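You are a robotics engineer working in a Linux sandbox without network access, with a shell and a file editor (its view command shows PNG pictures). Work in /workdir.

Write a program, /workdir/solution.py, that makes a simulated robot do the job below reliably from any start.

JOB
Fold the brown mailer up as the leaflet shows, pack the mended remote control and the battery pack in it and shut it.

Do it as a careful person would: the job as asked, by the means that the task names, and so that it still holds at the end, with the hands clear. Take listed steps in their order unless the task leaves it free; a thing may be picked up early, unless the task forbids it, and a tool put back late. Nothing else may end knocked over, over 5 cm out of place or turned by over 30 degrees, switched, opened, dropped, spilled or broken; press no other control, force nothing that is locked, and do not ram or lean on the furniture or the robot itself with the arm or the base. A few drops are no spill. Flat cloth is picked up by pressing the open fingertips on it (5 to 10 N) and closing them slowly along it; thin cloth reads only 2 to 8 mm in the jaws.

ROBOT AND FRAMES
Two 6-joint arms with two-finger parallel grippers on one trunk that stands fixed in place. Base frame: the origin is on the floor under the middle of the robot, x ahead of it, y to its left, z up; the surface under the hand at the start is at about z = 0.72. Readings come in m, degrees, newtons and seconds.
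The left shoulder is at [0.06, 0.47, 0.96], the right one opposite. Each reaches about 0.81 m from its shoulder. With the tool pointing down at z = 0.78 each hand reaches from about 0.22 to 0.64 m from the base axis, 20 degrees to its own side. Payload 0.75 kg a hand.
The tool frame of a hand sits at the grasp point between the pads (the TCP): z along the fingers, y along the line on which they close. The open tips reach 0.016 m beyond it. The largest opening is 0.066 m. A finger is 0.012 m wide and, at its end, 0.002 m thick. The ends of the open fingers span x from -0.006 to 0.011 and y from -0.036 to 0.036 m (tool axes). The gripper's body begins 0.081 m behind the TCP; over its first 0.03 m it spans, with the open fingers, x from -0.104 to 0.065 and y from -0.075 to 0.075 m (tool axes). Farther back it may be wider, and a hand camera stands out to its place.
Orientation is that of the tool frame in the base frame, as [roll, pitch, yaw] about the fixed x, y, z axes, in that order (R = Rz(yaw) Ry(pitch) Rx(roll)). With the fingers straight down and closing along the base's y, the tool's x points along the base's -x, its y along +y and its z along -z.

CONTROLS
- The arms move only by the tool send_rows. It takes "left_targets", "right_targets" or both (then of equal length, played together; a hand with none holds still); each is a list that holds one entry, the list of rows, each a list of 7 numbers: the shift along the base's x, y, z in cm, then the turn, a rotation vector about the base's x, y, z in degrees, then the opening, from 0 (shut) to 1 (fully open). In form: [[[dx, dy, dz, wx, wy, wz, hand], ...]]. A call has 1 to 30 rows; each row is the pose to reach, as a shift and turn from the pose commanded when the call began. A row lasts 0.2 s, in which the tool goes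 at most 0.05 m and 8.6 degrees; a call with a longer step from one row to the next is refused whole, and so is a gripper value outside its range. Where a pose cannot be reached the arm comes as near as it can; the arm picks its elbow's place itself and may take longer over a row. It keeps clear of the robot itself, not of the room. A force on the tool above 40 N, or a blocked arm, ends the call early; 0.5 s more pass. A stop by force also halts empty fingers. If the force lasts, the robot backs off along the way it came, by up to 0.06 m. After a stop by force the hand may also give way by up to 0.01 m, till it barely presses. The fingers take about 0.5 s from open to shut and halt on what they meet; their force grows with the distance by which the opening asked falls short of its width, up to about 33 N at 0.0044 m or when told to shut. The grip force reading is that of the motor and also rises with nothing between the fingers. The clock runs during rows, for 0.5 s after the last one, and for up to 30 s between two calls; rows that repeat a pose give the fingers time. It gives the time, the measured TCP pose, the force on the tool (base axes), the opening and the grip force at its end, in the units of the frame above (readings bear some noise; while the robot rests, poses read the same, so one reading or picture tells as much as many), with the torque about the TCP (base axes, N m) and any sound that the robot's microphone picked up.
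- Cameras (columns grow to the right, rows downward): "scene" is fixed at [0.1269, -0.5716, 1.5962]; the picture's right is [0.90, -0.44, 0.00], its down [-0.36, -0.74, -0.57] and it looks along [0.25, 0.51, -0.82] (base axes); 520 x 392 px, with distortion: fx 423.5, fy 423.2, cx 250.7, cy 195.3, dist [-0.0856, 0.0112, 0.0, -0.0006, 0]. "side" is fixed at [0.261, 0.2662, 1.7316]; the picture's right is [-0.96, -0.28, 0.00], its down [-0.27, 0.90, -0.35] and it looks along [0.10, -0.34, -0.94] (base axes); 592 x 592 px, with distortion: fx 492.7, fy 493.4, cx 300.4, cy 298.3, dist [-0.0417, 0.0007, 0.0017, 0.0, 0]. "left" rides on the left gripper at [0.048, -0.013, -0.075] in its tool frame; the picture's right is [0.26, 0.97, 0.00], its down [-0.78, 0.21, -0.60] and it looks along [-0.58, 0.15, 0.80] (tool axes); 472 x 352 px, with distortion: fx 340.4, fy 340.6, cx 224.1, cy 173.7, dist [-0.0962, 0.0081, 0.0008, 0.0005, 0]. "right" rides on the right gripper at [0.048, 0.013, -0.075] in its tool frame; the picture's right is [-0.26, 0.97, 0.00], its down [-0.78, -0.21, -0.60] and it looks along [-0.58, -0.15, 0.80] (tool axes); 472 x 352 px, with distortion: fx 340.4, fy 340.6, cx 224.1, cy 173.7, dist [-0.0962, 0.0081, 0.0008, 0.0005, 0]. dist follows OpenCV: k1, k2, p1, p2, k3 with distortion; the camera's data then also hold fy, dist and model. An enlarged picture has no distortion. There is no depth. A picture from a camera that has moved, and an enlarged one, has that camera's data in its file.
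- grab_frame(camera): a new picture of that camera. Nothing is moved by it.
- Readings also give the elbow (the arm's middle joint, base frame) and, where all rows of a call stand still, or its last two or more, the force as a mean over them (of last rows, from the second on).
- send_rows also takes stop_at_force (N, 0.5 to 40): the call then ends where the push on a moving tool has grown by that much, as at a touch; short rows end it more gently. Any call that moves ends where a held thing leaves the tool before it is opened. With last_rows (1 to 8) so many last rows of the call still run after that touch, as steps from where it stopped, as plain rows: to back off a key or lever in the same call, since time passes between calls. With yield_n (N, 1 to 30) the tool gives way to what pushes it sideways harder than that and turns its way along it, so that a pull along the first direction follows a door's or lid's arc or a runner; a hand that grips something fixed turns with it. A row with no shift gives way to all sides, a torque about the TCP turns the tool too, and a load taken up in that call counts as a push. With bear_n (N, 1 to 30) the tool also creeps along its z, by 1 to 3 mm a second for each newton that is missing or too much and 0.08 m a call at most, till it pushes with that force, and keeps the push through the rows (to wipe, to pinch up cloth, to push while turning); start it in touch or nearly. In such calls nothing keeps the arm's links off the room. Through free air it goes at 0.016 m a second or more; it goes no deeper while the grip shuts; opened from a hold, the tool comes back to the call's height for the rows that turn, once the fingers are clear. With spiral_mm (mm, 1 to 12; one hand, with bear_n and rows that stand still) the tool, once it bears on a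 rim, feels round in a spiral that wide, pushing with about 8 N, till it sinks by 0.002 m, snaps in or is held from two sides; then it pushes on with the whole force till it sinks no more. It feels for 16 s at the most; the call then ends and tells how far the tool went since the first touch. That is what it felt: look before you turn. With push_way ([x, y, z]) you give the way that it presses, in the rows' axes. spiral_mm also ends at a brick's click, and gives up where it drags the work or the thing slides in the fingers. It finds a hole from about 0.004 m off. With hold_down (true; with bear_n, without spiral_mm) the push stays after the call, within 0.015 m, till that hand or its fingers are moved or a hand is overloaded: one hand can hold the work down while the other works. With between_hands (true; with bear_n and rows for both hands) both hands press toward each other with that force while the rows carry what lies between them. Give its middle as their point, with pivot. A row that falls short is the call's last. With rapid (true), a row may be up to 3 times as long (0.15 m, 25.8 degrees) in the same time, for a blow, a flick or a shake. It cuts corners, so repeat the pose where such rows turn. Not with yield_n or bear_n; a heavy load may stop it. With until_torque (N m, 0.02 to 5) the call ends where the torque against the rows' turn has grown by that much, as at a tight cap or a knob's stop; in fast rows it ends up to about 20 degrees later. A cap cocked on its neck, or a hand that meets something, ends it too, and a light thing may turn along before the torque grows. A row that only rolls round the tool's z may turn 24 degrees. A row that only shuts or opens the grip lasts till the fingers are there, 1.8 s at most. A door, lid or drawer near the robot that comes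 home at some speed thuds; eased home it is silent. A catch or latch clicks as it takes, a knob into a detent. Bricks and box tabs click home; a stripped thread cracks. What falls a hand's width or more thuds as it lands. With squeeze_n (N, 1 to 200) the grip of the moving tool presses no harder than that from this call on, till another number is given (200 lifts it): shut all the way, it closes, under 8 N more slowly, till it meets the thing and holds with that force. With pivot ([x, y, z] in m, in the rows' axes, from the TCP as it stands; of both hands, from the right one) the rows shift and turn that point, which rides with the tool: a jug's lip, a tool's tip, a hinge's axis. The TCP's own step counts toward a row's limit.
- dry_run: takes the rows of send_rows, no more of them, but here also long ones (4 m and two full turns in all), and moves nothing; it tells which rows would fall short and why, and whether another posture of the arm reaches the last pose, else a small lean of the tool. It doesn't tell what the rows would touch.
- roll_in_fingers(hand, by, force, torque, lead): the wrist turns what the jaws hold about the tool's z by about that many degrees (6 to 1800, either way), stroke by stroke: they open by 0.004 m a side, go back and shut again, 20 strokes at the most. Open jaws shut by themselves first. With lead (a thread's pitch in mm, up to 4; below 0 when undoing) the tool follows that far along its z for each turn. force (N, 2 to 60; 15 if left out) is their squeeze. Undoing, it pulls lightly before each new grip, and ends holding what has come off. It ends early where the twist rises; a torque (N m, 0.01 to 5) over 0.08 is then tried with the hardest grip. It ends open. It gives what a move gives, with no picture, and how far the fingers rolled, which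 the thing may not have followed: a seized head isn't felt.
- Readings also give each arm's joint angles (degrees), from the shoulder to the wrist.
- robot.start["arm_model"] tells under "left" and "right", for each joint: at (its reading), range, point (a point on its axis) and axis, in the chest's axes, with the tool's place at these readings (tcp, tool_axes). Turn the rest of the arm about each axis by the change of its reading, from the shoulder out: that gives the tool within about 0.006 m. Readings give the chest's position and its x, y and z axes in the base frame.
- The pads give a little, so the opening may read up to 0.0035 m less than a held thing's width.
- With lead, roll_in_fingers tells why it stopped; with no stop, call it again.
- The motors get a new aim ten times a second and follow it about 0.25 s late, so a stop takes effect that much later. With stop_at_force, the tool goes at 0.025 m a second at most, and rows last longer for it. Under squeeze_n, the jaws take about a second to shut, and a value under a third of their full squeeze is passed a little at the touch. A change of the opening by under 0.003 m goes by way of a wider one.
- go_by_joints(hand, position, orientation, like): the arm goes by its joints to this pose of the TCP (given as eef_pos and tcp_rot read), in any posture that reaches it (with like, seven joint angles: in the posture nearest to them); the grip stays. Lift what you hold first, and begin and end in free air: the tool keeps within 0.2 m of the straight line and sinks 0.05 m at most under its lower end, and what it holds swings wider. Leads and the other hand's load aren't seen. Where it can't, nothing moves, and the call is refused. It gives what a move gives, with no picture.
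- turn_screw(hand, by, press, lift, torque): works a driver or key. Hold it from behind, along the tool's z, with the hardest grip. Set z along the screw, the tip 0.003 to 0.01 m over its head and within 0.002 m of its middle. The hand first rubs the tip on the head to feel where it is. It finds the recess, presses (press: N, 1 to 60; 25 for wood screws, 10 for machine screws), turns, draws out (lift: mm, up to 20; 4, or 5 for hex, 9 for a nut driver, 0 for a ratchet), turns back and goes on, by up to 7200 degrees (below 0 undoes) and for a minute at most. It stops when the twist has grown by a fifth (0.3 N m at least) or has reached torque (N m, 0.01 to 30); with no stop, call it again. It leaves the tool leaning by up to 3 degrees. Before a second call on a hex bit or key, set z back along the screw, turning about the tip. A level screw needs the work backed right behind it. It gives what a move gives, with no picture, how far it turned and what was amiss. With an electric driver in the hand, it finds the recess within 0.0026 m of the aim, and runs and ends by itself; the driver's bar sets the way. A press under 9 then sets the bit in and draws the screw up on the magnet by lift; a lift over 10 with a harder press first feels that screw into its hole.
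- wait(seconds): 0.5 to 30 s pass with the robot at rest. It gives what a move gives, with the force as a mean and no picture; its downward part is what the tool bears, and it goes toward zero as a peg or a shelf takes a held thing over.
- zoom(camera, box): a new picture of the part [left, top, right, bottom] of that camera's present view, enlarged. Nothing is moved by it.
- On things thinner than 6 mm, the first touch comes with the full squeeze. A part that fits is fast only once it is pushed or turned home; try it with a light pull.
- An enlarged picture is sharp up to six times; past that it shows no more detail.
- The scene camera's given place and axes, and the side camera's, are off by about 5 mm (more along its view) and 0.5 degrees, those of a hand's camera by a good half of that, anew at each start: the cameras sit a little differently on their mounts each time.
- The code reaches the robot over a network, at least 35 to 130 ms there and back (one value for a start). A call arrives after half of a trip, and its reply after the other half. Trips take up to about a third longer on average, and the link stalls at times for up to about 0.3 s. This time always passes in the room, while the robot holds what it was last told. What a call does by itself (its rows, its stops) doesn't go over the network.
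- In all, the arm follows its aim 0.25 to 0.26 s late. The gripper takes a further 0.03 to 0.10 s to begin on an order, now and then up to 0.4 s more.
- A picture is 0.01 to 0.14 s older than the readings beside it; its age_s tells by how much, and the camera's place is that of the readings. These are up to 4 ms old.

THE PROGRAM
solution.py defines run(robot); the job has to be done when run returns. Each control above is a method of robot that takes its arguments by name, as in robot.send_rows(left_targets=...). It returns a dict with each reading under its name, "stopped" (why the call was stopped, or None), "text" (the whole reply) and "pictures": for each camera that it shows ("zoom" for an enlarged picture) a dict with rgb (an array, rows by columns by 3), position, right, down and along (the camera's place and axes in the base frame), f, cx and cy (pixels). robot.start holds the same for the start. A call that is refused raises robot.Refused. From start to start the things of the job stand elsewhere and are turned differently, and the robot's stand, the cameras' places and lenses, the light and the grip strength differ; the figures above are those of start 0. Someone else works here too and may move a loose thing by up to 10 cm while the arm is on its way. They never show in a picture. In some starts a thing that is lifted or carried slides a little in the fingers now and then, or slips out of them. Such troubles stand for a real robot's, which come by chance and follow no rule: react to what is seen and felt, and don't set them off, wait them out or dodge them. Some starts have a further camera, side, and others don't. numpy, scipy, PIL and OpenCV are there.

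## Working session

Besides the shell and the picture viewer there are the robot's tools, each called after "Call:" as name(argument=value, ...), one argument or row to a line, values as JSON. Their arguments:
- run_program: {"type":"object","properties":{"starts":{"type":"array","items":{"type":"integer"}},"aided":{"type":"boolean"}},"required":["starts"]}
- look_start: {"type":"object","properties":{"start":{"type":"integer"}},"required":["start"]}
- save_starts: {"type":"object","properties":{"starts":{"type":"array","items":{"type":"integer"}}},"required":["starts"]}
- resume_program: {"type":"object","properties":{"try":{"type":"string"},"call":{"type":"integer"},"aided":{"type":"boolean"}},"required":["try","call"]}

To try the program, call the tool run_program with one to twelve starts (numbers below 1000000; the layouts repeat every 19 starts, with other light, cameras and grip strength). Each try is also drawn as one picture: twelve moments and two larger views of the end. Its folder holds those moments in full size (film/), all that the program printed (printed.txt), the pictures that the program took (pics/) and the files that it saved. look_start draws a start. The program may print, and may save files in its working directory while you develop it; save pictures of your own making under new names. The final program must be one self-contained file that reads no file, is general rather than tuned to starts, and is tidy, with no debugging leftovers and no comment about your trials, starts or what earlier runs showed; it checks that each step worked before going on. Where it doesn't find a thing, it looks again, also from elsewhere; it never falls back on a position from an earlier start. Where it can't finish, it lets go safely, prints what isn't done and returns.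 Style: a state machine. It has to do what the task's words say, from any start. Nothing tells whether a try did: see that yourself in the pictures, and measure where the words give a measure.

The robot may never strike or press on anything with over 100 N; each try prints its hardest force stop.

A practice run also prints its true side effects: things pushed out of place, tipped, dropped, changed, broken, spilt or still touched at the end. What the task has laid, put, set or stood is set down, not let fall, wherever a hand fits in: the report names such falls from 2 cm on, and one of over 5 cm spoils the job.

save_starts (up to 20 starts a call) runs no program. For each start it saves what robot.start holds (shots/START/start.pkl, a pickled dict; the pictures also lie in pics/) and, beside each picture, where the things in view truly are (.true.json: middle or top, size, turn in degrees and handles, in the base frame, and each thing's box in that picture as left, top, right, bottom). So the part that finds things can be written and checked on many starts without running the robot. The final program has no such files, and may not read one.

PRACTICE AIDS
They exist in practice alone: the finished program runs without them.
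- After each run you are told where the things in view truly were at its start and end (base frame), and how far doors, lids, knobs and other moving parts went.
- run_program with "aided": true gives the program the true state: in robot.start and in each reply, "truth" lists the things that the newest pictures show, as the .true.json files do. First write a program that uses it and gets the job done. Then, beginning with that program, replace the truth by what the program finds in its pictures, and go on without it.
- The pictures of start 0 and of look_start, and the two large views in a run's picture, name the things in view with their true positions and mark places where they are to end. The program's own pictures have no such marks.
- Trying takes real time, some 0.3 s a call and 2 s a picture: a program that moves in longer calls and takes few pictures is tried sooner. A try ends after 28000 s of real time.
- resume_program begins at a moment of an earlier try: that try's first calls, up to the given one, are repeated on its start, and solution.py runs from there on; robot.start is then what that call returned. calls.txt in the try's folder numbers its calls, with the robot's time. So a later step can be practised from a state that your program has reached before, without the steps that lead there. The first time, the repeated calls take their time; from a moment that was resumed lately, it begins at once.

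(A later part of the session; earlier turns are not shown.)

View /workdir/view/a.png

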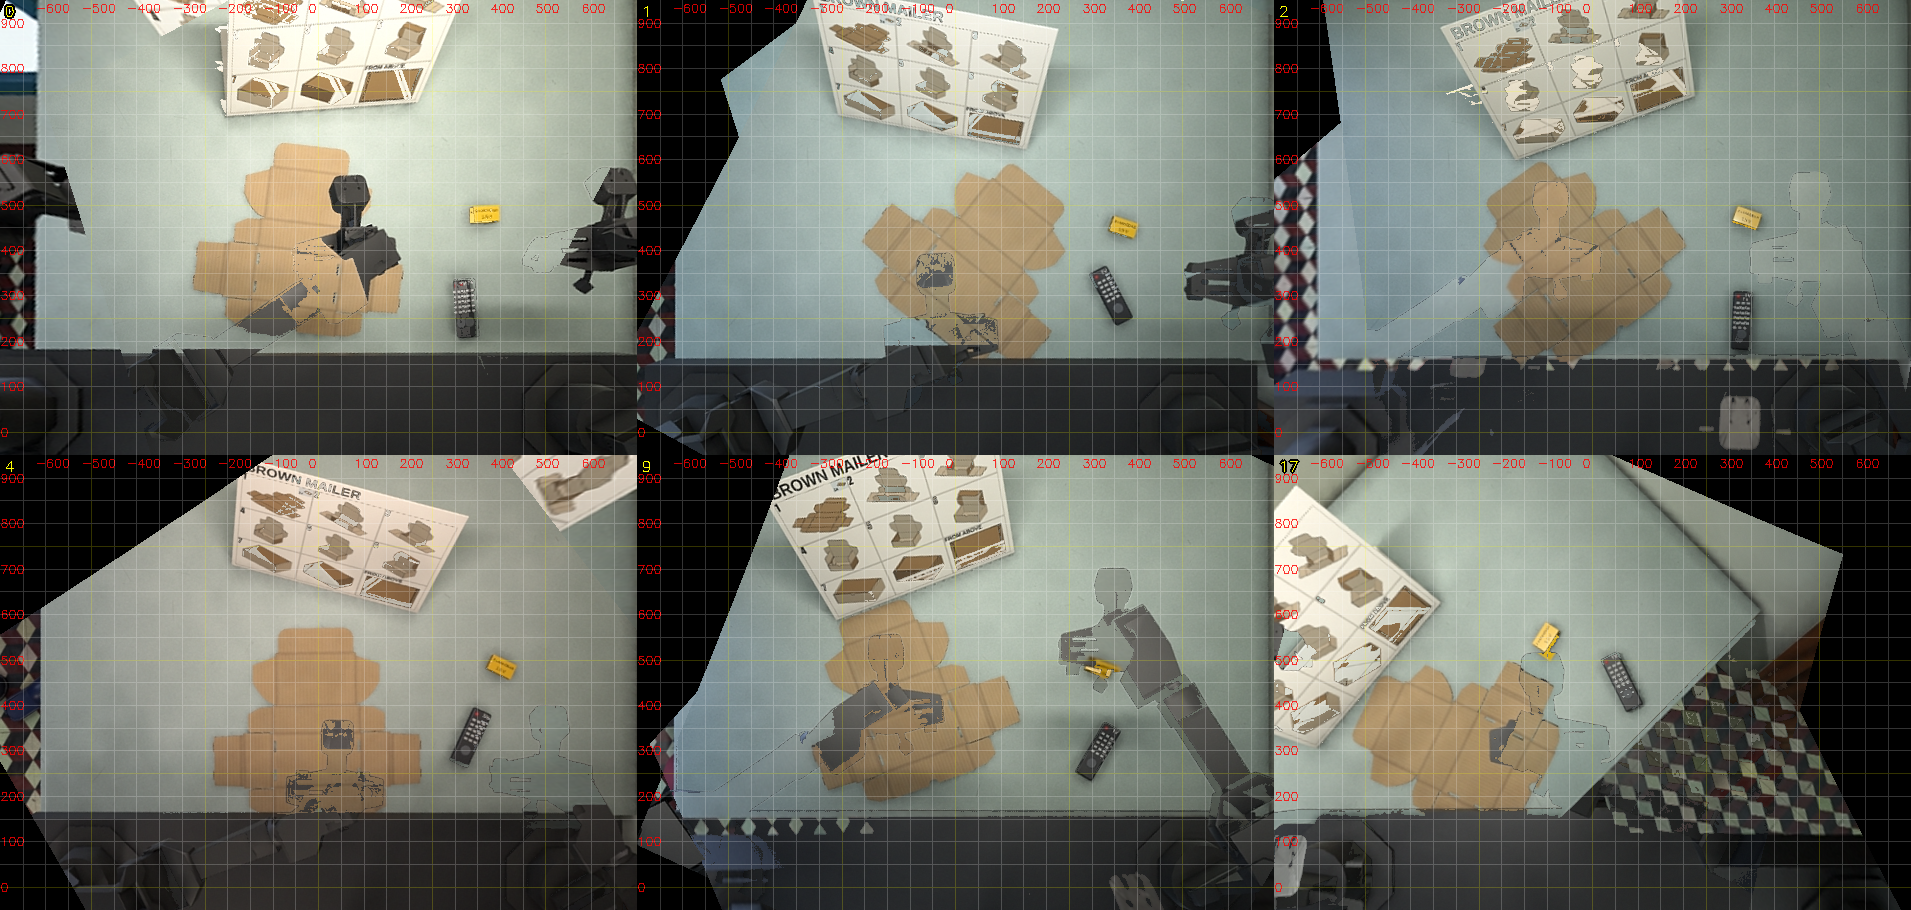

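```bash
cd /workdir && ls -la . src dev runs && cat src/a_base.py
```

```text
.:
total 60
drwxr-xr-x  9 agent agent  4096 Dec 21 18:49 .
drwxr-xr-x 22 root  root   4096 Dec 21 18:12 ..
drwxr-xr-x  2 agent agent  4096 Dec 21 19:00 dev
drwxr-xr-x  2 agent agent  4096 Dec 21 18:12 pics
drwxr-xr-x 13 agent agent  4096 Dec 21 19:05 runs
drwxr-xr-x 21 agent agent  4096 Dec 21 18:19 shots
-rw-r--r--  1 agent agent 17609 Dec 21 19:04 solution.py
drwxr-xr-x  2 agent agent  4096 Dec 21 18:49 src
drwxr-xr-x  3 agent agent  4096 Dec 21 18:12 start0
drwxr-xr-x  2 agent agent  4096 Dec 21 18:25 view

dev:
total 104
drwxr-xr-x 2 agent agent 4096 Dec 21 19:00 .
drwxr-xr-x 9 agent agent 4096 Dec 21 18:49 ..
-rw-r--r-- 1 agent agent  766 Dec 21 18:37 a3.py
-rw-r--r-- 1 agent agent 1646 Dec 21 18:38 a3b.py
-rw-r--r-- 1 agent agent 2749 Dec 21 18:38 a3c.py
-rw-r--r-- 1 agent agent 1284 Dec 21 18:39 a3d.py
-rw-r--r-- 1 agent agent  936 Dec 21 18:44 a4.py
-rw-r--r-- 1 agent agent  563 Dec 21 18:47 a5.py
-rw-r--r-- 1 agent agent  468 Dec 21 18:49 cal0.py
-rw-r--r-- 1 agent agent 1129 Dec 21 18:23 e1.py
-rw-r--r-- 1 agent agent 1002 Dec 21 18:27 e2.py
-rw-r--r-- 1 agent agent 1694 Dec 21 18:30 e3.py
-rw-r--r-- 1 agent agent 1767 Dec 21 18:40 e4.py
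-rw-r--r-- 1 agent agent 1023 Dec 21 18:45 e5.py
-rw-r--r-- 1 agent agent  979 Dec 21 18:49 e6.py
-rw-r--r-- 1 agent agent 1552 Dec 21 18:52 e7.py
-rw-r--r-- 1 agent agent 1955 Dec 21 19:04 e8.py
-rw-r--r-- 1 agent agent 3563 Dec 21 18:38 flat.py
-rw-r--r-- 1 agent agent 1232 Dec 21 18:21 geo0.py
-rw-r--r-- 1 agent agent 1784 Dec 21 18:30 kin.py
-rwxr-xr-x 1 agent agent   84 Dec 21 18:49 mk.sh
-rw-r--r-- 1 agent agent  965 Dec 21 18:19 mont.py
-rw-r--r-- 1 agent agent 1407 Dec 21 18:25 rect.py
-rw-r--r-- 1 agent agent 1903 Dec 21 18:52 x2.py
-rw-r--r-- 1 agent agent 4153 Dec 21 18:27 xlib.py

runs:
total 52
drwxr-xr-x 13 agent agent 4096 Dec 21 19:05 .
drwxr-xr-x  9 agent agent 4096 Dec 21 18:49 ..
drwxr-xr-x  4 agent agent 4096 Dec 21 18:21 002_start2
drwxr-xr-x  4 agent agent 4096 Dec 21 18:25 003_start10
drwxr-xr-x  4 agent agent 4096 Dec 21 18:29 004_start0
drwxr-xr-x  4 agent agent 4096 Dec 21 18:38 005_start0
drwxr-xr-x  4 agent agent 4096 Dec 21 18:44 006_start0
drwxr-xr-x  4 agent agent 4096 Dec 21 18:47 007_start0
drwxr-xr-x  4 agent agent 4096 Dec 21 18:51 008_start0
drwxr-xr-x  4 agent agent 4096 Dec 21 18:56 009_start0
drwxr-xr-x  4 agent agent 4096 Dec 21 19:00 010_start0
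drwxr-xr-x  4 agent agent 4096 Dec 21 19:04 011_start0
drwxr-xr-x  4 agent agent 4096 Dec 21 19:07 012_start0

src:
total 24
drwxr-xr-x 2 agent agent  4096 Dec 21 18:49 .
drwxr-xr-x 9 agent agent  4096 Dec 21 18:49 ..
-rw-r--r-- 1 agent agent 13283 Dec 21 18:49 a_base.py
import numpy as np
import cv2
from scipy.spatial.transform import Rotation

TABLE = 0.72
HANDS = ("left", "right")
X, Y, Z = np.eye(3)


class Trouble(Exception):
    """A step did not work out."""


# ---------------------------------------------------------------- geometry

def unit(v):
    v = np.asarray(v, float)
    return v / np.linalg.norm(v)


def spin(vector):
    """Rotation matrix of a rotation vector in radians."""
    return cv2.Rodrigues(np.asarray(vector, float))[0]


def turn(axis, degrees):
    return spin(np.asarray(axis, float) * np.radians(degrees))


def log_turn(R):
    return Rotation.from_matrix(R).as_rotvec()


def tool_axes(along, closing):
    """Tool frame with the fingers along one direction, closing along another."""
    z = unit(along)
    y = unit(closing - z * np.dot(closing, z))
    return np.column_stack([np.cross(y, z), y, z])


def rot_z(a):
    c, s = np.cos(a), np.sin(a)
    return np.array([[c, -s, 0], [s, c, 0], [0, 0, 1.0]])


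def rot_y(a):
    c, s = np.cos(a), np.sin(a)
    return np.array([[c, 0, s], [0, 1.0, 0], [-s, 0, c]])


def wrap(a):
    return (a + np.pi) % (2 * np.pi) - np.pi


DOWN = tool_axes(-Z, Y)


# ---------------------------------------------------------------- the arms

UPPER_ARM = np.array([0.05955, 0.0, 0.3])
FOREARM, HAND_LENGTH = 0.3, 0.1997
TIP = np.array([0.0025, 0.0, 0.016])        # middle of the fingertips, from the TCP
FULL_OPENING = 0.066
JOINT_LOW = np.radians([-175, -104, 2, -175, -105, -175])
JOINT_HIGH = np.radians([175, 70, 178, 175, 126, 175])
STIFFNESS = np.array([80.0, 280.0, 160.0, 25.0, 60.0, 10.0])        # N m per radian
SAG = np.radians([0, 0.125, 0.115, 0.85, 0.5, 0])                    # per N m of weight
SLACK = np.radians([0.28, 0.17, 0.42, 0.17, 0.15, 0.35])             # friction band
SLACK_PER_LOAD = np.radians([0, 0.062, 0, 0, 0, 0])


class Arm:
    """One arm: its kinematics, their calibration and its friction."""

    def __init__(self, name, reply):
        self.name = name
        self.side = 1 if name == "left" else -1
        self.signs = np.array([-1, 1, 1, -1, 1, -1]) if name == "left" else np.ones(6)
        self.shoulder = np.array([0.06, 0.47 * self.side, 0.96])
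        self.offsets, self.stand, self.mount = np.zeros((3, 6))
        self.leaning = np.zeros(6)      # which way each joint last moved
        self.trim = np.zeros(6)         # correction learnt from the readings
        self.push = np.zeros(3)
        self.grip = 1.0
        self.read(reply)
        self.goal = self.q.copy()
        self.aim = self.chain(self.q)[:2]

    def read(self, reply):
        name = self.name
        rough = np.radians(reply[name + "_joint angles"])[[0, 1, 3, 4, 5, 6]] * self.signs
        self.tcp = np.array(reply[name + "_eef_pos"], float)
        self.axes = Rotation.from_euler("xyz", reply[name + "_tcp_rot"], degrees=True).as_matrix()
        fine = self.solve(self.tcp, self.axes, rough)
        self.q = fine if fine is not None and np.abs(fine - rough).max() < 0.02 else rough
        self.opening = reply[name + "_opening"]
        self.force = np.array(reply[name + "_wrist_force"], float)

    def chain(self, q):
        """TCP, tool axes, and a point and the axis of each joint."""
        waist = rot_z(q[0])
        upper = waist @ rot_y(q[1])
        fore = upper @ rot_y(q[2])
        rolled = fore @ rot_z(q[3])
        R = rolled @ rot_y(q[4]) @ rot_z(q[5])
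        elbow = self.shoulder + upper @ UPPER_ARM
        wrist = elbow + fore[:, 2] * FOREARM
        points = np.array([self.shoulder, self.shoulder, elbow, wrist, wrist, wrist])
        axes = np.array([Z, waist[:, 1], waist[:, 1], fore[:, 2], rolled[:, 1], R[:, 2]])
        return wrist + R[:, 2] * HAND_LENGTH, R, points, axes

    def solve(self, tcp, R, near=None):
        """Joint angles for a TCP pose, or None where it is out of reach."""
        w = tcp - R[:, 2] * HAND_LENGTH - self.shoulder
        upper, kink = np.linalg.norm(UPPER_ARM), np.arctan2(UPPER_ARM[0], UPPER_ARM[2])
        c = (w @ w - upper ** 2 - FOREARM ** 2) / (2 * upper * FOREARM)
        if abs(c) > 1:
            return None
        bend = np.arccos(c)
        lift = np.arctan2(np.hypot(w[0], w[1]), w[2]) - np.arctan2(FOREARM * np.sin(bend), upper + FOREARM * c)
        waist = np.arctan2(w[1], w[0])
        M = (rot_z(waist) @ rot_y(lift + bend)).T @ R
        q = np.array([waist, lift - kink, bend + kink, np.arctan2(M[1, 2], M[0, 2]),
                      np.arccos(np.clip(M[2, 2], -1, 1)), np.arctan2(M[2, 1], -M[2, 0])])
        if near is not None:
            other = np.r_[q[:3], wrap(q[3] + np.pi), -q[4], wrap(q[5] + np.pi)]
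            if np.abs(other - near).sum() < np.abs(q - near).sum():
                return other
        return q

    def pose(self, q=None):
        """True place of the fingertips and true tool axes."""
        tcp, R = self.chain((self.q if q is None else q) + self.offsets)[:2]
        tilt = spin(self.stand[3:])
        return self.shoulder + self.stand[:3] + tilt @ (tcp + R @ TIP - self.shoulder), tilt @ R

    def joints_for(self, tip, R):
        """Readings at which the fingertips truly have this pose, or None."""
        tilt = spin(self.stand[3:]).T
        q = self.solve(self.shoulder + tilt @ (tip - R @ TIP - self.shoulder - self.stand[:3]), tilt @ R)
        return None if q is None else q - self.offsets

    def room(self, tip, R):
        """Degrees left to the nearest joint limit or to the stretched wrist."""
        q = self.joints_for(tip, R)
        if q is None:
            return -90.0
        return np.degrees(min((q - JOINT_LOW).min(), (JOINT_HIGH - q).min(), q[4] - 0.1, q[2] - 0.35))

    def weight(self, q):
        """Torque of the arm's own weight on each joint."""
        _, R, points, axes = self.chain(q)
        elbow, wrist = points[2], points[3]
        torque = np.zeros(6)
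        for mass, centre, n in ((0.97, 0.3 * self.shoulder + 0.7 * elbow, 2), (0.85, 0.6 * elbow + 0.4 * wrist, 3),
                                (0.45, 0.25 * elbow + 0.75 * wrist, 4), (0.72, wrist + R @ [-0.01, 0, 0.1], 6)):
            arm = centre - points[:n]
            torque[:n] += 9.81 * mass * (arm[:, 0] * axes[:n, 1] - arm[:, 1] * axes[:n, 0])
        return torque

    def jacobian(self, q):
        tcp, R, points, axes = self.chain(q)
        return np.cross(axes, tcp + R @ TIP - points).T

    def command(self, q, push):
        """TCP pose to ask for, so that the arm comes to rest at q and pushes with this force."""
        load = self.weight(q)
        self.leaning = np.clip(self.leaning + (q - self.goal) / np.radians(0.15), -1, 1)
        self.goal, self.push = q, push
        self.slack = SLACK + SLACK_PER_LOAD * np.abs(load)
        return self.chain(q - SAG * load + self.slack * self.leaning + self.trim
                          + self.jacobian(q).T @ push / STIFFNESS)[:2]

    def miss(self):
        """Where the fingertips are, from where they were to go."""
        return self.pose()[0] - self.pose(self.goal)[0]

    def correct(self):
        """Trim the command by what the joints fell short."""
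        short = self.goal - self.q
        wrong = np.abs(short) > np.radians([0.07, 0.07, 0.08, 0.25, 0.2, 0.5])
        back = wrong & (short * self.leaning < 0)
        self.leaning = np.where(back, np.sign(short), self.leaning)
        self.trim += np.where(wrong, short, 0) - 0.6 * back * self.slack * np.sign(short)
        self.trim = np.clip(self.trim, -0.025, 0.025)


class Way:
    """Rows for one hand, built piece by piece from where it was last sent."""

    def __init__(self, arm):
        self.arm = arm
        self.q, self.grip, self.push = arm.goal, arm.grip, arm.push
        self.tip, self.R = arm.pose(arm.goal)
        self.rows = []

    def add(self, q):
        if q is None or (q < JOINT_LOW).any() or (q > JOINT_HIGH).any() or np.abs(q - self.q).max() > 0.7:
            raise Trouble("the %s arm cannot reach there" % self.arm.name)
        self.rows.append((q, self.grip, self.push))
        self.q = q

    def to(self, tip=None, R=None, grip=None, push=None, step=0.025, degrees=6.0):
        """Go straight to a pose of the fingertips."""
        tip = self.tip if tip is None else np.asarray(tip, float)
        R = self.R if R is None else R
        start, end = self.push, self.push if push is None else np.asarray(push, float)
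        self.grip = self.grip if grip is None else grip
        about = log_turn(R @ self.R.T)
        n = int(max(np.linalg.norm(tip - self.tip) / step, np.degrees(np.linalg.norm(about)) / degrees) + 0.999) or 1
        for s in np.arange(1, n + 1) / n:
            self.push = start + (end - start) * s
            self.add(self.arm.joints_for(self.tip + (tip - self.tip) * s, spin(about * s) @ self.R))
        self.tip, self.R = tip, R
        return self

    def by(self, shift, **more):
        return self.to(self.tip + shift, **more)

    def stay(self, rows=1):
        for _ in range(rows):
            self.add(self.q)
        return self

    def swing(self, tip, R, grip=None):
        """Go to a pose through free air, the fingertips straight, the wrist by its joints."""
        tip = np.asarray(tip, float)
        first, last = self.q, self.arm.joints_for(tip, R)
        if last is None:
            raise Trouble("the %s arm cannot reach there" % self.arm.name)
        self.grip = self.grip if grip is None else grip
        n = int(max(np.linalg.norm(tip - self.tip) / 0.06, np.abs(last - first).max() / 0.24) + 2)
        for s in np.arange(1, n + 1) / n:
            s = 0.5 * s + 0.25 * (1 - np.cos(np.pi * s))
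            q = first + (last - first) * s
            for _ in range(3):
                error = self.tip + (tip - self.tip) * s - self.arm.pose(q)[0]
                q[:3] += np.linalg.lstsq(self.arm.jacobian(q)[:, :3], error, rcond=1e-2)[0]
            self.add(q)
        self.tip, self.R = tip, R
        return self


class Body:
    """Both arms, and the calls that move them."""

    def __init__(self, robot):
        self.robot = robot
        self.arms = {name: Arm(name, robot.start) for name in HANDS}
        self.left, self.right = self.arms["left"], self.arms["right"]
        self.reply = robot.start
        self.clicks = 0

    def take(self, reply):
        self.reply = reply
        for arm in self.arms.values():
            arm.read(reply)
        self.clicks += reply["text"].lower().count("click")

    def place(self, arm, tip, R):
        """Go by the joints; after it the commanded pose is known exactly."""
        q = arm.joints_for(np.asarray(tip, float), R)
        tcp, R = arm.chain(q)[:2]
        like = np.insert(np.degrees(q * arm.signs), 2, 0.0)
        self.take(self.robot.go_by_joints(hand=arm.name, position=tcp.tolist(), like=like.tolist(),
                                          orientation=Rotation.from_matrix(R).as_euler("xyz", degrees=True).tolist()))
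        arm.aim, arm.goal = (tcp, R), arm.q.copy()

    def play(self, *ways, **options):
        """Send the rows of one or two hands; tell whether they ran to their end."""
        count = max(len(way.rows) for way in ways)
        for way in ways:
            way.stay(count - len(way.rows))
        for first in range(0, count, 30):
            targets, aims, long_rows = {}, {}, False
            for way in ways:
                arm, rows = way.arm, []
                before = arm.aim
                for q, grip, push in way.rows[first:first + 30]:
                    tcp, R = arm.command(q, push)
                    rows.append([*((tcp - arm.aim[0]) * 100), *np.degrees(log_turn(R @ arm.aim[1].T)), grip])
                    long_rows |= np.linalg.norm(tcp - before[0]) > 0.049
                    long_rows |= np.linalg.norm(log_turn(R @ before[1].T)) > 0.148
                    before, arm.grip = (tcp, R), grip
                targets[arm.name + "_targets"] = [np.array(rows).tolist()]
                aims[arm] = before
            if long_rows:
                targets["rapid"] = True
            self.take(self.robot.send_rows(**targets, **options))
            for arm, aim in aims.items():
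                arm.aim = aim
            if self.reply["stopped"]:
                print("stopped:", self.reply["stopped"])
                for arm in self.arms.values():
                    if arm in aims:
                        arm.aim, arm.goal, arm.push = (arm.tcp, arm.axes), arm.q.copy(), np.zeros(3)
                        arm.leaning, arm.trim = np.zeros((2, 6))
                return False
        return True

    def settle(self, *arms, within=0.001, tries=3):
        """Bring hands that stand in free air closely to where they were sent."""
        for _ in range(tries):
            off = [arm for arm in arms if np.linalg.norm(arm.miss()) > within]
            if not off:
                return
            for arm in off:
                arm.correct()
            self.play(*[Way(arm).stay() for arm in off])

    def go(self, *ways, within=0.0015):
        """Play rows that end in free air, and settle there."""
        for way in ways:
            way.arm.trim *= 0.5
        if not self.play(*ways):
            raise Trouble("a hand met something on its way")
        self.settle(*[way.arm for way in ways], within=within)
```

```bash
cd /workdir && cat dev/mk.sh dev/x2.py dev/cal0.py dev/e8.py dev/flat.py dev/a3c.py dev/rect.py
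```

```text
#!/bin/bash
cd /workdir; cat src/a_base.py dev/x2.py dev/cal0.py "$@" > solution.py

import pickle, time
from PIL import Image
np.set_printoptions(precision=1,suppress=True,linewidth=170)
class Dev:
    def __init__(s,body):
        s.b=body; s.r=body.robot; s.T={}; s.upd(s.r.start); s.k=0
    def upd(s,r):
        for t in r.get('truth',[]) or []: s.T[t['name'].replace('brown mailer ','')]=t
    def save(s,name,p):
        s.k+=1; name='v%02d_%s'%(s.k,name)
        Image.fromarray(p['rgb']).save(name+'.png')
        pickle.dump({'cam':{k:v for k,v in p.items() if k!='rgb'},'T':s.T,'read':{k:v for k,v in s.b.reply.items() if k not in('pictures',)}},open(name+'.pkl','wb'))
    def grab(s,cam,name=''):
        r=s.r.grab_frame(camera=cam); s.upd(r); p=r['pictures'][cam]; s.save(name,p); return p
    def zoom(s,cam,P,half,name=''):
        c=CAMS[cam]
        d=np.array(P)-c['position']; z=d@c['along']
        x,y=d@c['right']/z,d@c['down']/z; k=1+c['dist'][0]*(x*x+y*y)
        u=c['cx']+c['f']*x*k; v=c['cy']+c['f']*y*k; w=half*c['f']/z
        H,W=c['shape']; hh=w*H/W
        r=s.r.zoom(camera=cam,box=[int(max(0,u-w)),int(max(0,v-hh)),int(min(W,u+w)),int(min(H,v+hh))]); s.upd(r); p=r['pictures']['zoom']
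        s.save(name,p); return p
    def angles(s):
        s.upd(s.b.reply)
        ab=lambda k:''.join(w[0] for w in k.split())
        m=s.T['brown mailer']
        return ' '.join(ab(k)+'=%.0f'%t['now'] for k,t in sorted(s.T.items()) if 'now' in t and abs(t['now'])>0.5)+' | %s %s t%s'%(m['centre'],m['yaw'],m['tilt'])
    def box(s):
        m=s.T['brown mailer']; c=np.array(m['centre']); c[2]=0.72
        return c,turn(Z,m['yaw'])
    def st(s,arm,tag=''):
        c,B=s.box(); print(tag,arm.name[0],'tip',B.T@(arm.pose()[0]-c)*1000,'miss',B.T@arm.miss()*1000,'F',B.T@arm.force,'op %.1f'%(arm.opening*1000))
CAMS={}
def setup(robot):
    for k,p in robot.start['pictures'].items(): CAMS[k]=dict(p,shape=p['rgb'].shape[:2])
    b=Body(robot); return b,Dev(b)
CAL0={'right': [[-0.00499, 0.00428, 0.00296, 0.00844, -0.01452, -0.00649], [-0.0027, 5e-05, 0.00134, 0.00377, -0.00235, -0.00055], [0.00165, 0.00043, 0.00041, -0.00617, -0.00014, -0.0004]], 'left': [[-0.02201, 0.0028, -0.00053, 0.07062, -0.01118, -0.09817], [-0.00062, -0.00262, 0.00064, 0.0058, -0.00218, -0.00245], [0.00237, 0.00062, -0.00347, -0.00318, 0.0014, -0.00251]]}
def cal0(b):
    for h,a in b.arms.items(): a.offsets,a.stand,a.mount=map(np.array,CAL0[h])
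def run(robot):
    b,d=setup(robot); cal0(b); L,Rr=b.left,b.right; c,B=d.box()
    W=lambda x,y,z: c+B@np.array([x,y,z])/1000
    b.place(L,[0.35,0.25,0.92],DOWN); b.place(Rr,[0.35,-0.3,0.92],DOWN)
    def lift(arm,edge,y,top,sq,press,a0):
        s=np.sign(edge)
        def hand(a,half=0.033):
            R=B@turn(Y,-a*s)@tool_axes(-Z,-X); return R,-s*R@[0,half,0]
        R,o=hand(a0); A=W(edge-s*62.5,y,3)
        b.go(Way(arm).swing(A+o+0.012*Z,R),within=0.0007)
        b.play(Way(arm).to(A+o,step=0.004).to(push=-press*Z)); d.st(arm,'press'); print(np.degrees(B.T@log_turn(arm.pose()[1]@R.T)))
        b.play(Way(arm).to(grip=0).stay(2),squeeze_n=sq); d.st(arm,'squeeze'); print(b.reply[arm.name+'_gripper_force'],d.angles()); d.grab(arm.name)
        half=arm.opening/2
        for a in (8,top):
            R,o=hand(a,half); b.play(Way(arm).to(A+o,R,degrees=2)); d.st(arm,a); print(b.reply[arm.name+'_gripper_force'],d.angles())
        b.play(Way(arm).to(grip=1),squeeze_n=200); b.play(Way(arm).by(0.06*Z,push=0*Z)); print(d.angles())
    lift(Rr,149.3,84,20,8,14,-3)
    lift(Rr,224.5,0,30,8,14,-3)
    lift(L,-224.5,0,30,12,14,-3)
    d.grab('side'); c,B=d.box()
    RL=B@turn(Y,-25)@tool_axes(-Z,-Y)
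    RR=B@turn(Y,40)@tool_axes(-Z,-X); low=RR@[0,0.033,0]
    b.go(Way(L).swing(W(-40,60,50),RL).to(W(-40,60,20)),Way(Rr).swing(W(165,84,60)+low,RR))
    b.play(Way(L).to(W(-40,60,3),step=0.008).to(push=-10*Z))
    def arc(a,r=54.3): a=np.radians(a); return W(95+r*np.cos(a),84,1.5+r*np.sin(a))+low
    b.go(Way(Rr).to(W(165,84,4)+low)); b.play(Way(Rr).to(W(138,84,4)+low,step=0.008)); d.grab('right')
    for top,hold in ((80,0),(80,0),(80,0),(80,25),(165,0)):
        w=Way(Rr)
        for a in range(20,top+1,10): w.to(arc(a,44))
        b.play(w); s=d.angles()
        if hold: b.take(robot.wait(seconds=hold))
        w=Way(Rr)
        for a in range(top-10,15,-10): w.to(arc(a,44))
        b.play(w); print(top,hold,s,'->',d.angles())
HALF=[(0,-109.5),(5.5,-111),(9.2,-114.5),(10.6,-120),(95,-120),(95,-118.3),(125,-115.7),(149.3,-102.3),(149.3,-65.5),(146,-61.8),None,
 (149.3,-60.5),(159.4,-60.5),(159.4,-56.5),(166.1,-56.3),(224.5,-53.3),(224.5,-42.5),(227.5,-40),(227.5,-22),(224.5,-19.5),(224.5,19.5),(227.5,22),(227.5,40),(224.5,42.5),(224.5,53.3),(166.1,56.3),(159.4,56.5),(159.4,60.5),(149.3,60.5),None,
 (146,61.8),(149.3,65.5),(149.3,102.3),(125,115.7),(95,118.3),None,(95.5,124),(104,128),(113,135),(121.5,144.5),(130,156.5),(138.8,171),(138.8,209.5),(87.5,227.5),(87.5,234),(82.3,234),(82.3,267),(80.5,275),(76,282),(69,287),(61,288.7),(0,288.7),None,
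 (89.5,18.6),(89.5,43.3),(94.3,43.3),(94.3,18.6),(89.5,18.6),None,(89.5,-43.3),(89.5,-18.6),(94.3,-18.6),(94.3,-43.3),(89.5,-43.3)]
def flat_edges(step=4.0):
    P=[];T=[];N=[];I=[]
    for i,(a,b) in enumerate(zip(HALF[:-1],HALF[1:])):
        if a is None or b is None: continue
        a=np.array(a,float);b=np.array(b,float);L=np.linalg.norm(b-a)
        if L<3.9: continue
        t=(b-a)/L; n=max(1,int(L/step))
        for k in range(n):
            p=a+(b-a)*(k+0.5)/n
            for s in (1,-1): P.append([s*p[0]/1000,p[1]/1000,0.003]); T.append([s*t[0],t[1],0]); N.append([s*t[1],-t[0],0]); I.append(i)
    return np.array(P),np.array(T),np.array(N),np.array(I)
def camR(c): return np.column_stack([c['right'],c['down'],c['along']])
def projc(c,d):
    z=np.maximum(d[...,2],1e-3); x=d[...,0]/z; y=d[...,1]/z
    if 'dist' in c:
        k1,k2,p1,p2,k3=c['dist']; r2=np.minimum(x*x+y*y,1.5); k=1+k1*r2+k2*r2*r2
        x,y=x*k+2*p1*x*y+p2*(r2+2*x*x),y*k+p1*(r2+2*y*y)+2*p2*x*y
    return np.stack([c['cx']+c['f']*x,c['cy']+c.get('fy',c['f'])*y],-1)
def samp(F,uv): 
    uv=uv.astype(np.float32); return cv2.remap(F,uv[...,0],uv[...,1],cv2.INTER_LINEAR,borderMode=cv2.BORDER_REPLICATE)
def fitflat(rgb,c,Rc,tc,mask=None,sched=(40,25,15,10,6,4,3,3)):
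    # Rc,tc: blank -> camera
    P,T,N,I=flat_edges(); f=rgb.astype(np.float32); F=cv2.GaussianBlur(f[...,0]-0.5*(f[...,1]+f[...,2]),(0,0),0.7)
    H,W=F.shape; x0=np.zeros(6); R0,t0=Rc.copy(),tc.copy()
    for rg in sched:
        d=P@Rc.T+tc; uv=projc(c,d); tt=projc(c,d+T@Rc.T*0.001)-uv; nn=projc(c,d+N@Rc.T*0.001)-uv
        n=np.stack([tt[:,1],-tt[:,0]],1); n/=np.linalg.norm(n,axis=1)[:,None]+1e-9; n*=np.sign((n*nn).sum(1))[:,None]
        s=np.arange(-rg-2,rg+2.01,0.5); L=uv[:,None]+s[None,:,None]*n[:,None]
        v=samp(F,L); g=v[:,:-4]-v[:,4:]; ss=s[2:-2]
        ins=(L[...,0]>1)&(L[...,0]<W-2)&(L[...,1]>1)&(L[...,1]<H-2)
        if mask is not None: ins&=samp(mask,L)<0.1
        g=g*(ins[:,:-4]&ins[:,4:])*np.exp(-0.5*(ss/rg)**2)
        k=np.clip(g.argmax(1),1,g.shape[1]-2); i=np.arange(len(k)); gm=g[i,k]
        off=ss[k]+0.25*np.clip((g[i,k-1]-g[i,k+1])/np.minimum(g[i,k-1]-2*gm+g[i,k+1],-1e-6),-1,1)
        ok=(gm>8)&(d[:,2]>0.03)&(g[i,k-1]>0)&(g[i,k+1]>0)
        tgt=uv+off[:,None]*n
        for it in range(3):
            d=P@Rc.T+tc; uv=projc(c,d); r=((tgt-uv)*n).sum(1)
            J=[]
            for a in range(6):
                e=np.eye(3)[a%3]*1e-4; dd=d+(e if a<3 else np.cross(e,d)); J.append(((projc(c,dd)-uv)*n).sum(1)/1e-4)
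            J=np.array(J).T; sc=max(0.5,rg/4); w=ok/(1+(r/sc)**2)**(1 if rg>8 else 2)/sc**2
            pr=np.array([1/0.004**2]*3+[1/0.03**2]*3)*(1 if rg>5 else 0.01)
            A=J.T@(J*w[:,None]); dx=np.linalg.solve(A+np.diag(pr),J.T@(w*r)-pr*x0); x0+=dx
            dR=Ro.from_rotvec(dx[3:]).as_matrix(); Rc=dR@Rc; tc=dR@tc+dx[:3]
    return Rc,tc,A,dict(uv=uv,ok=ok,r=r,I=I,scale=np.abs((nn*n).sum(1)))
for f in ('xlib','kin','flat'): exec(open('/workdir/dev/%s.py'%f).read())
from scipy.optimize import least_squares
D='/workdir/runs/005_start0/'
out,c,B=pickle.load(open(D+'fit.pkl','rb')); data=pickle.load(open(D+'data.pkl','rb'))[0]
def grav(h,q):
    p,R,o,a=fk(h,q,True); e,w=o[2],o[3]; t=np.zeros(6)
    for m,cm,n in ((0.97,SH[h]+(e-SH[h])*0.7,2),(0.85,e+(w-e)*0.4,3),(0.45,e+(w-e)*0.75,4),(0.12,w+R[:,2]*0.05,5),(0.6,w+R@[-0.012,0,0.11],6)):
        t[:n]+=(np.cross(cm-o[:n],[0,0,-9.81*m])*a[:n]).sum(1)
    return t
names=['off','mount','sag','back','gain','sin','cos','base','len']
obs=[]
for h,k,r,cam,Rc,tc,A,n,_ in out:
    R=rpy(r[h+'_tcp_rot']); p=np.array(r[h+'_eef_pos']); q=ik(h,p,R,qread(r,h)); C=camR(cam); u,_,vt=np.linalg.svd(C); C=u@vt
    obs.append((h,q,grav(h,q),R.T@C,R.T@(cam['position']-p),Rc,tc,np.linalg.cholesky(np.linalg.inv(np.linalg.inv(A/2+np.eye(6))+np.diag([0.0003**2]*3+[0.001**2]*3))).T))
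def model(x,h,q,g):
    P=x[3:].reshape(2,-1,6)[int(h=='left')]
    qq=q+P[0]*0.03+P[2]*g*0.01+P[3]*np.tanh(g/0.03)*0.005+P[4]*0.02*(q-[0,0.7,1.2,0,1,0])+P[5]*0.01*np.sin(q)+P[6]*0.01*np.cos(q)
    p,R,o,a=fk(h,qq,True); p=p+P[8][0]*0.01*(o[2]-o[0])+P[8][1]*0.01*(o[3]-o[2])
    Rb=Ro.from_rotvec(P[7][3:]*0.01).as_matrix(); p=SH[h]+Rb@(p-SH[h])+P[7][:3]*0.003
    return p,Rb@R,P[1]
def res(x,use=None,raw=False):
    Bb=Rz(x[2]*0.005)@B; cb=c+[x[0]*0.001,x[1]*0.001,0]; rr=[]
    for i,(h,q,g,Rm,pm,Rc,tc,L) in enumerate(obs):
        if use is not None and i not in use: continue
        p,R,m=model(x,h,q,g); C=R@Rm@Ro.from_rotvec(m[3:]*0.005).as_matrix(); pc=p+R@(pm+m[:3]*0.003)
        dR=C.T@Bb@Rc.T; dt=C.T@(cb-pc)-dR@tc; e=np.r_[dt,Ro.from_matrix(dR).as_rotvec()]
        rr.append(np.r_[C@(dt+np.cross(e[3:],Rm.T@-pm))*1000,np.degrees(e[3:])] if raw else L@e)
    return np.array(rr)
def fit(act,use=None):
    m=np.r_[np.ones(3),np.tile(np.repeat([n in act for n in names],6),2)].astype(bool)
    def f(y): x=np.zeros(len(m)); x[m]=y; return np.r_[res(x,use).ravel(),y]
    y=np.zeros(m.sum())
    for it in range(3):
        r=f(y); J=np.array([(f(y+1e-4*e)-r)/1e-4 for e in np.eye(len(y))]).T; y=y-np.linalg.lstsq(J,r,rcond=None)[0]
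    x=np.zeros(len(m)); x[m]=y; return x,(f(y)**2).sum()
if __name__=='__main__':
  for act in (['off'],['off','mount'],['off','mount','sag'],['off','mount','sag','back'],['off','mount','sag','gain'],['off','mount','sag','sin','cos'],['off','mount','sag','base','len'],names):
    x,cost=fit(act); r=res(x,raw=True); print(act,'cost %.0f'%cost,'rms',np.round(np.sqrt((r[:26]**2).mean(0)),2),np.round(np.sqrt((r[26:]**2).mean(0)),2))
    if act in(['off','mount','sag','back'],names): print(np.round(x[:3],2)); print(np.round(np.hstack(x[3:].reshape(2,-1,6))[:len(act)],2))
import cv2,numpy as np,pickle,sys
def proj(c,P):
    d=P-c['position']; z=d@c['along']; x=d@c['right']/z; y=d@c['down']/z
    if 'dist' in c:
        k1,k2,p1,p2,k3=c['dist']; r2=x*x+y*y; k=1+k1*r2+k2*r2*r2
        x,y=x*k+2*p1*x*y+p2*(r2+2*x*x),y*k+p1*(r2+2*y*y)+2*p2*x*y
    return np.stack([c['cx']+c['f']*x,c['cy']+c.get('fy',c['f'])*y],-1)
def load(n):
    d=pickle.load(open(n+'.pkl','rb')); return cv2.imread(n+'.png'),d['cam'],d['read']
def rectify(im,cam,O,ex,ey,xr,yr,res):
    xs=np.arange(xr[0],xr[1],res); ys=np.arange(yr[1],yr[0],-res)
    P=O+xs[None,:,None]*ex+ys[:,None,None]*ey
    uv=proj(cam,P).astype(np.float32)
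    return cv2.remap(im,uv[...,0],uv[...,1],cv2.INTER_CUBIC),(uv[...,0]>1)&(uv[...,0]<im.shape[1]-2)&(uv[...,1]>1)&(uv[...,1]<im.shape[0]-2)
def grid(o,xr,yr,res,st=0.01):
    o=o.copy(); g=o.copy()
    for v in np.arange(np.ceil(xr[0]/st)*st,xr[1],st):
        u=int(round((v-xr[0])/res)); cv2.line(g,(u,0),(u,o.shape[0]),(255,255,255) if round(v/st)%5 else (0,255,255),1); 
        if round(v/st)%2==0: cv2.putText(o,'%d'%round(v*1000),(u-10,12),0,0.4,(0,0,255),1)
    for v in np.arange(np.ceil(yr[0]/st)*st,yr[1],st):
        u=int(round((yr[1]-v)/res)); cv2.line(g,(0,u),(o.shape[1],u),(255,255,255) if round(v/st)%5 else (0,255,255),1)
        if round(v/st)%2==0: cv2.putText(o,'%d'%round(v*1000),(0,u+4),0,0.4,(0,0,255),1)
    return cv2.addWeighted(o,0.8,g,0.2,0)
```

```bash
cd /workdir && ls view pics start0 start0/pics shots/0 shots/0/pics 2>/dev/null | head -120
```

```text
pics:

shots/0:
pics
start.pkl

shots/0/pics:
000_left.json
000_left.png
000_left.true.json
000_right.json
000_right.png
000_right.true.json
000_scene.json
000_scene.png
000_scene.true.json
000_side.json
000_side.png
000_side.true.json

start0:
pics

start0/pics:
000_left.json
000_left.png
000_right.json
000_right.png
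000_scene.json
000_scene.png
000_side.json
000_side.png

view:
a.png
blank_raw.png
```

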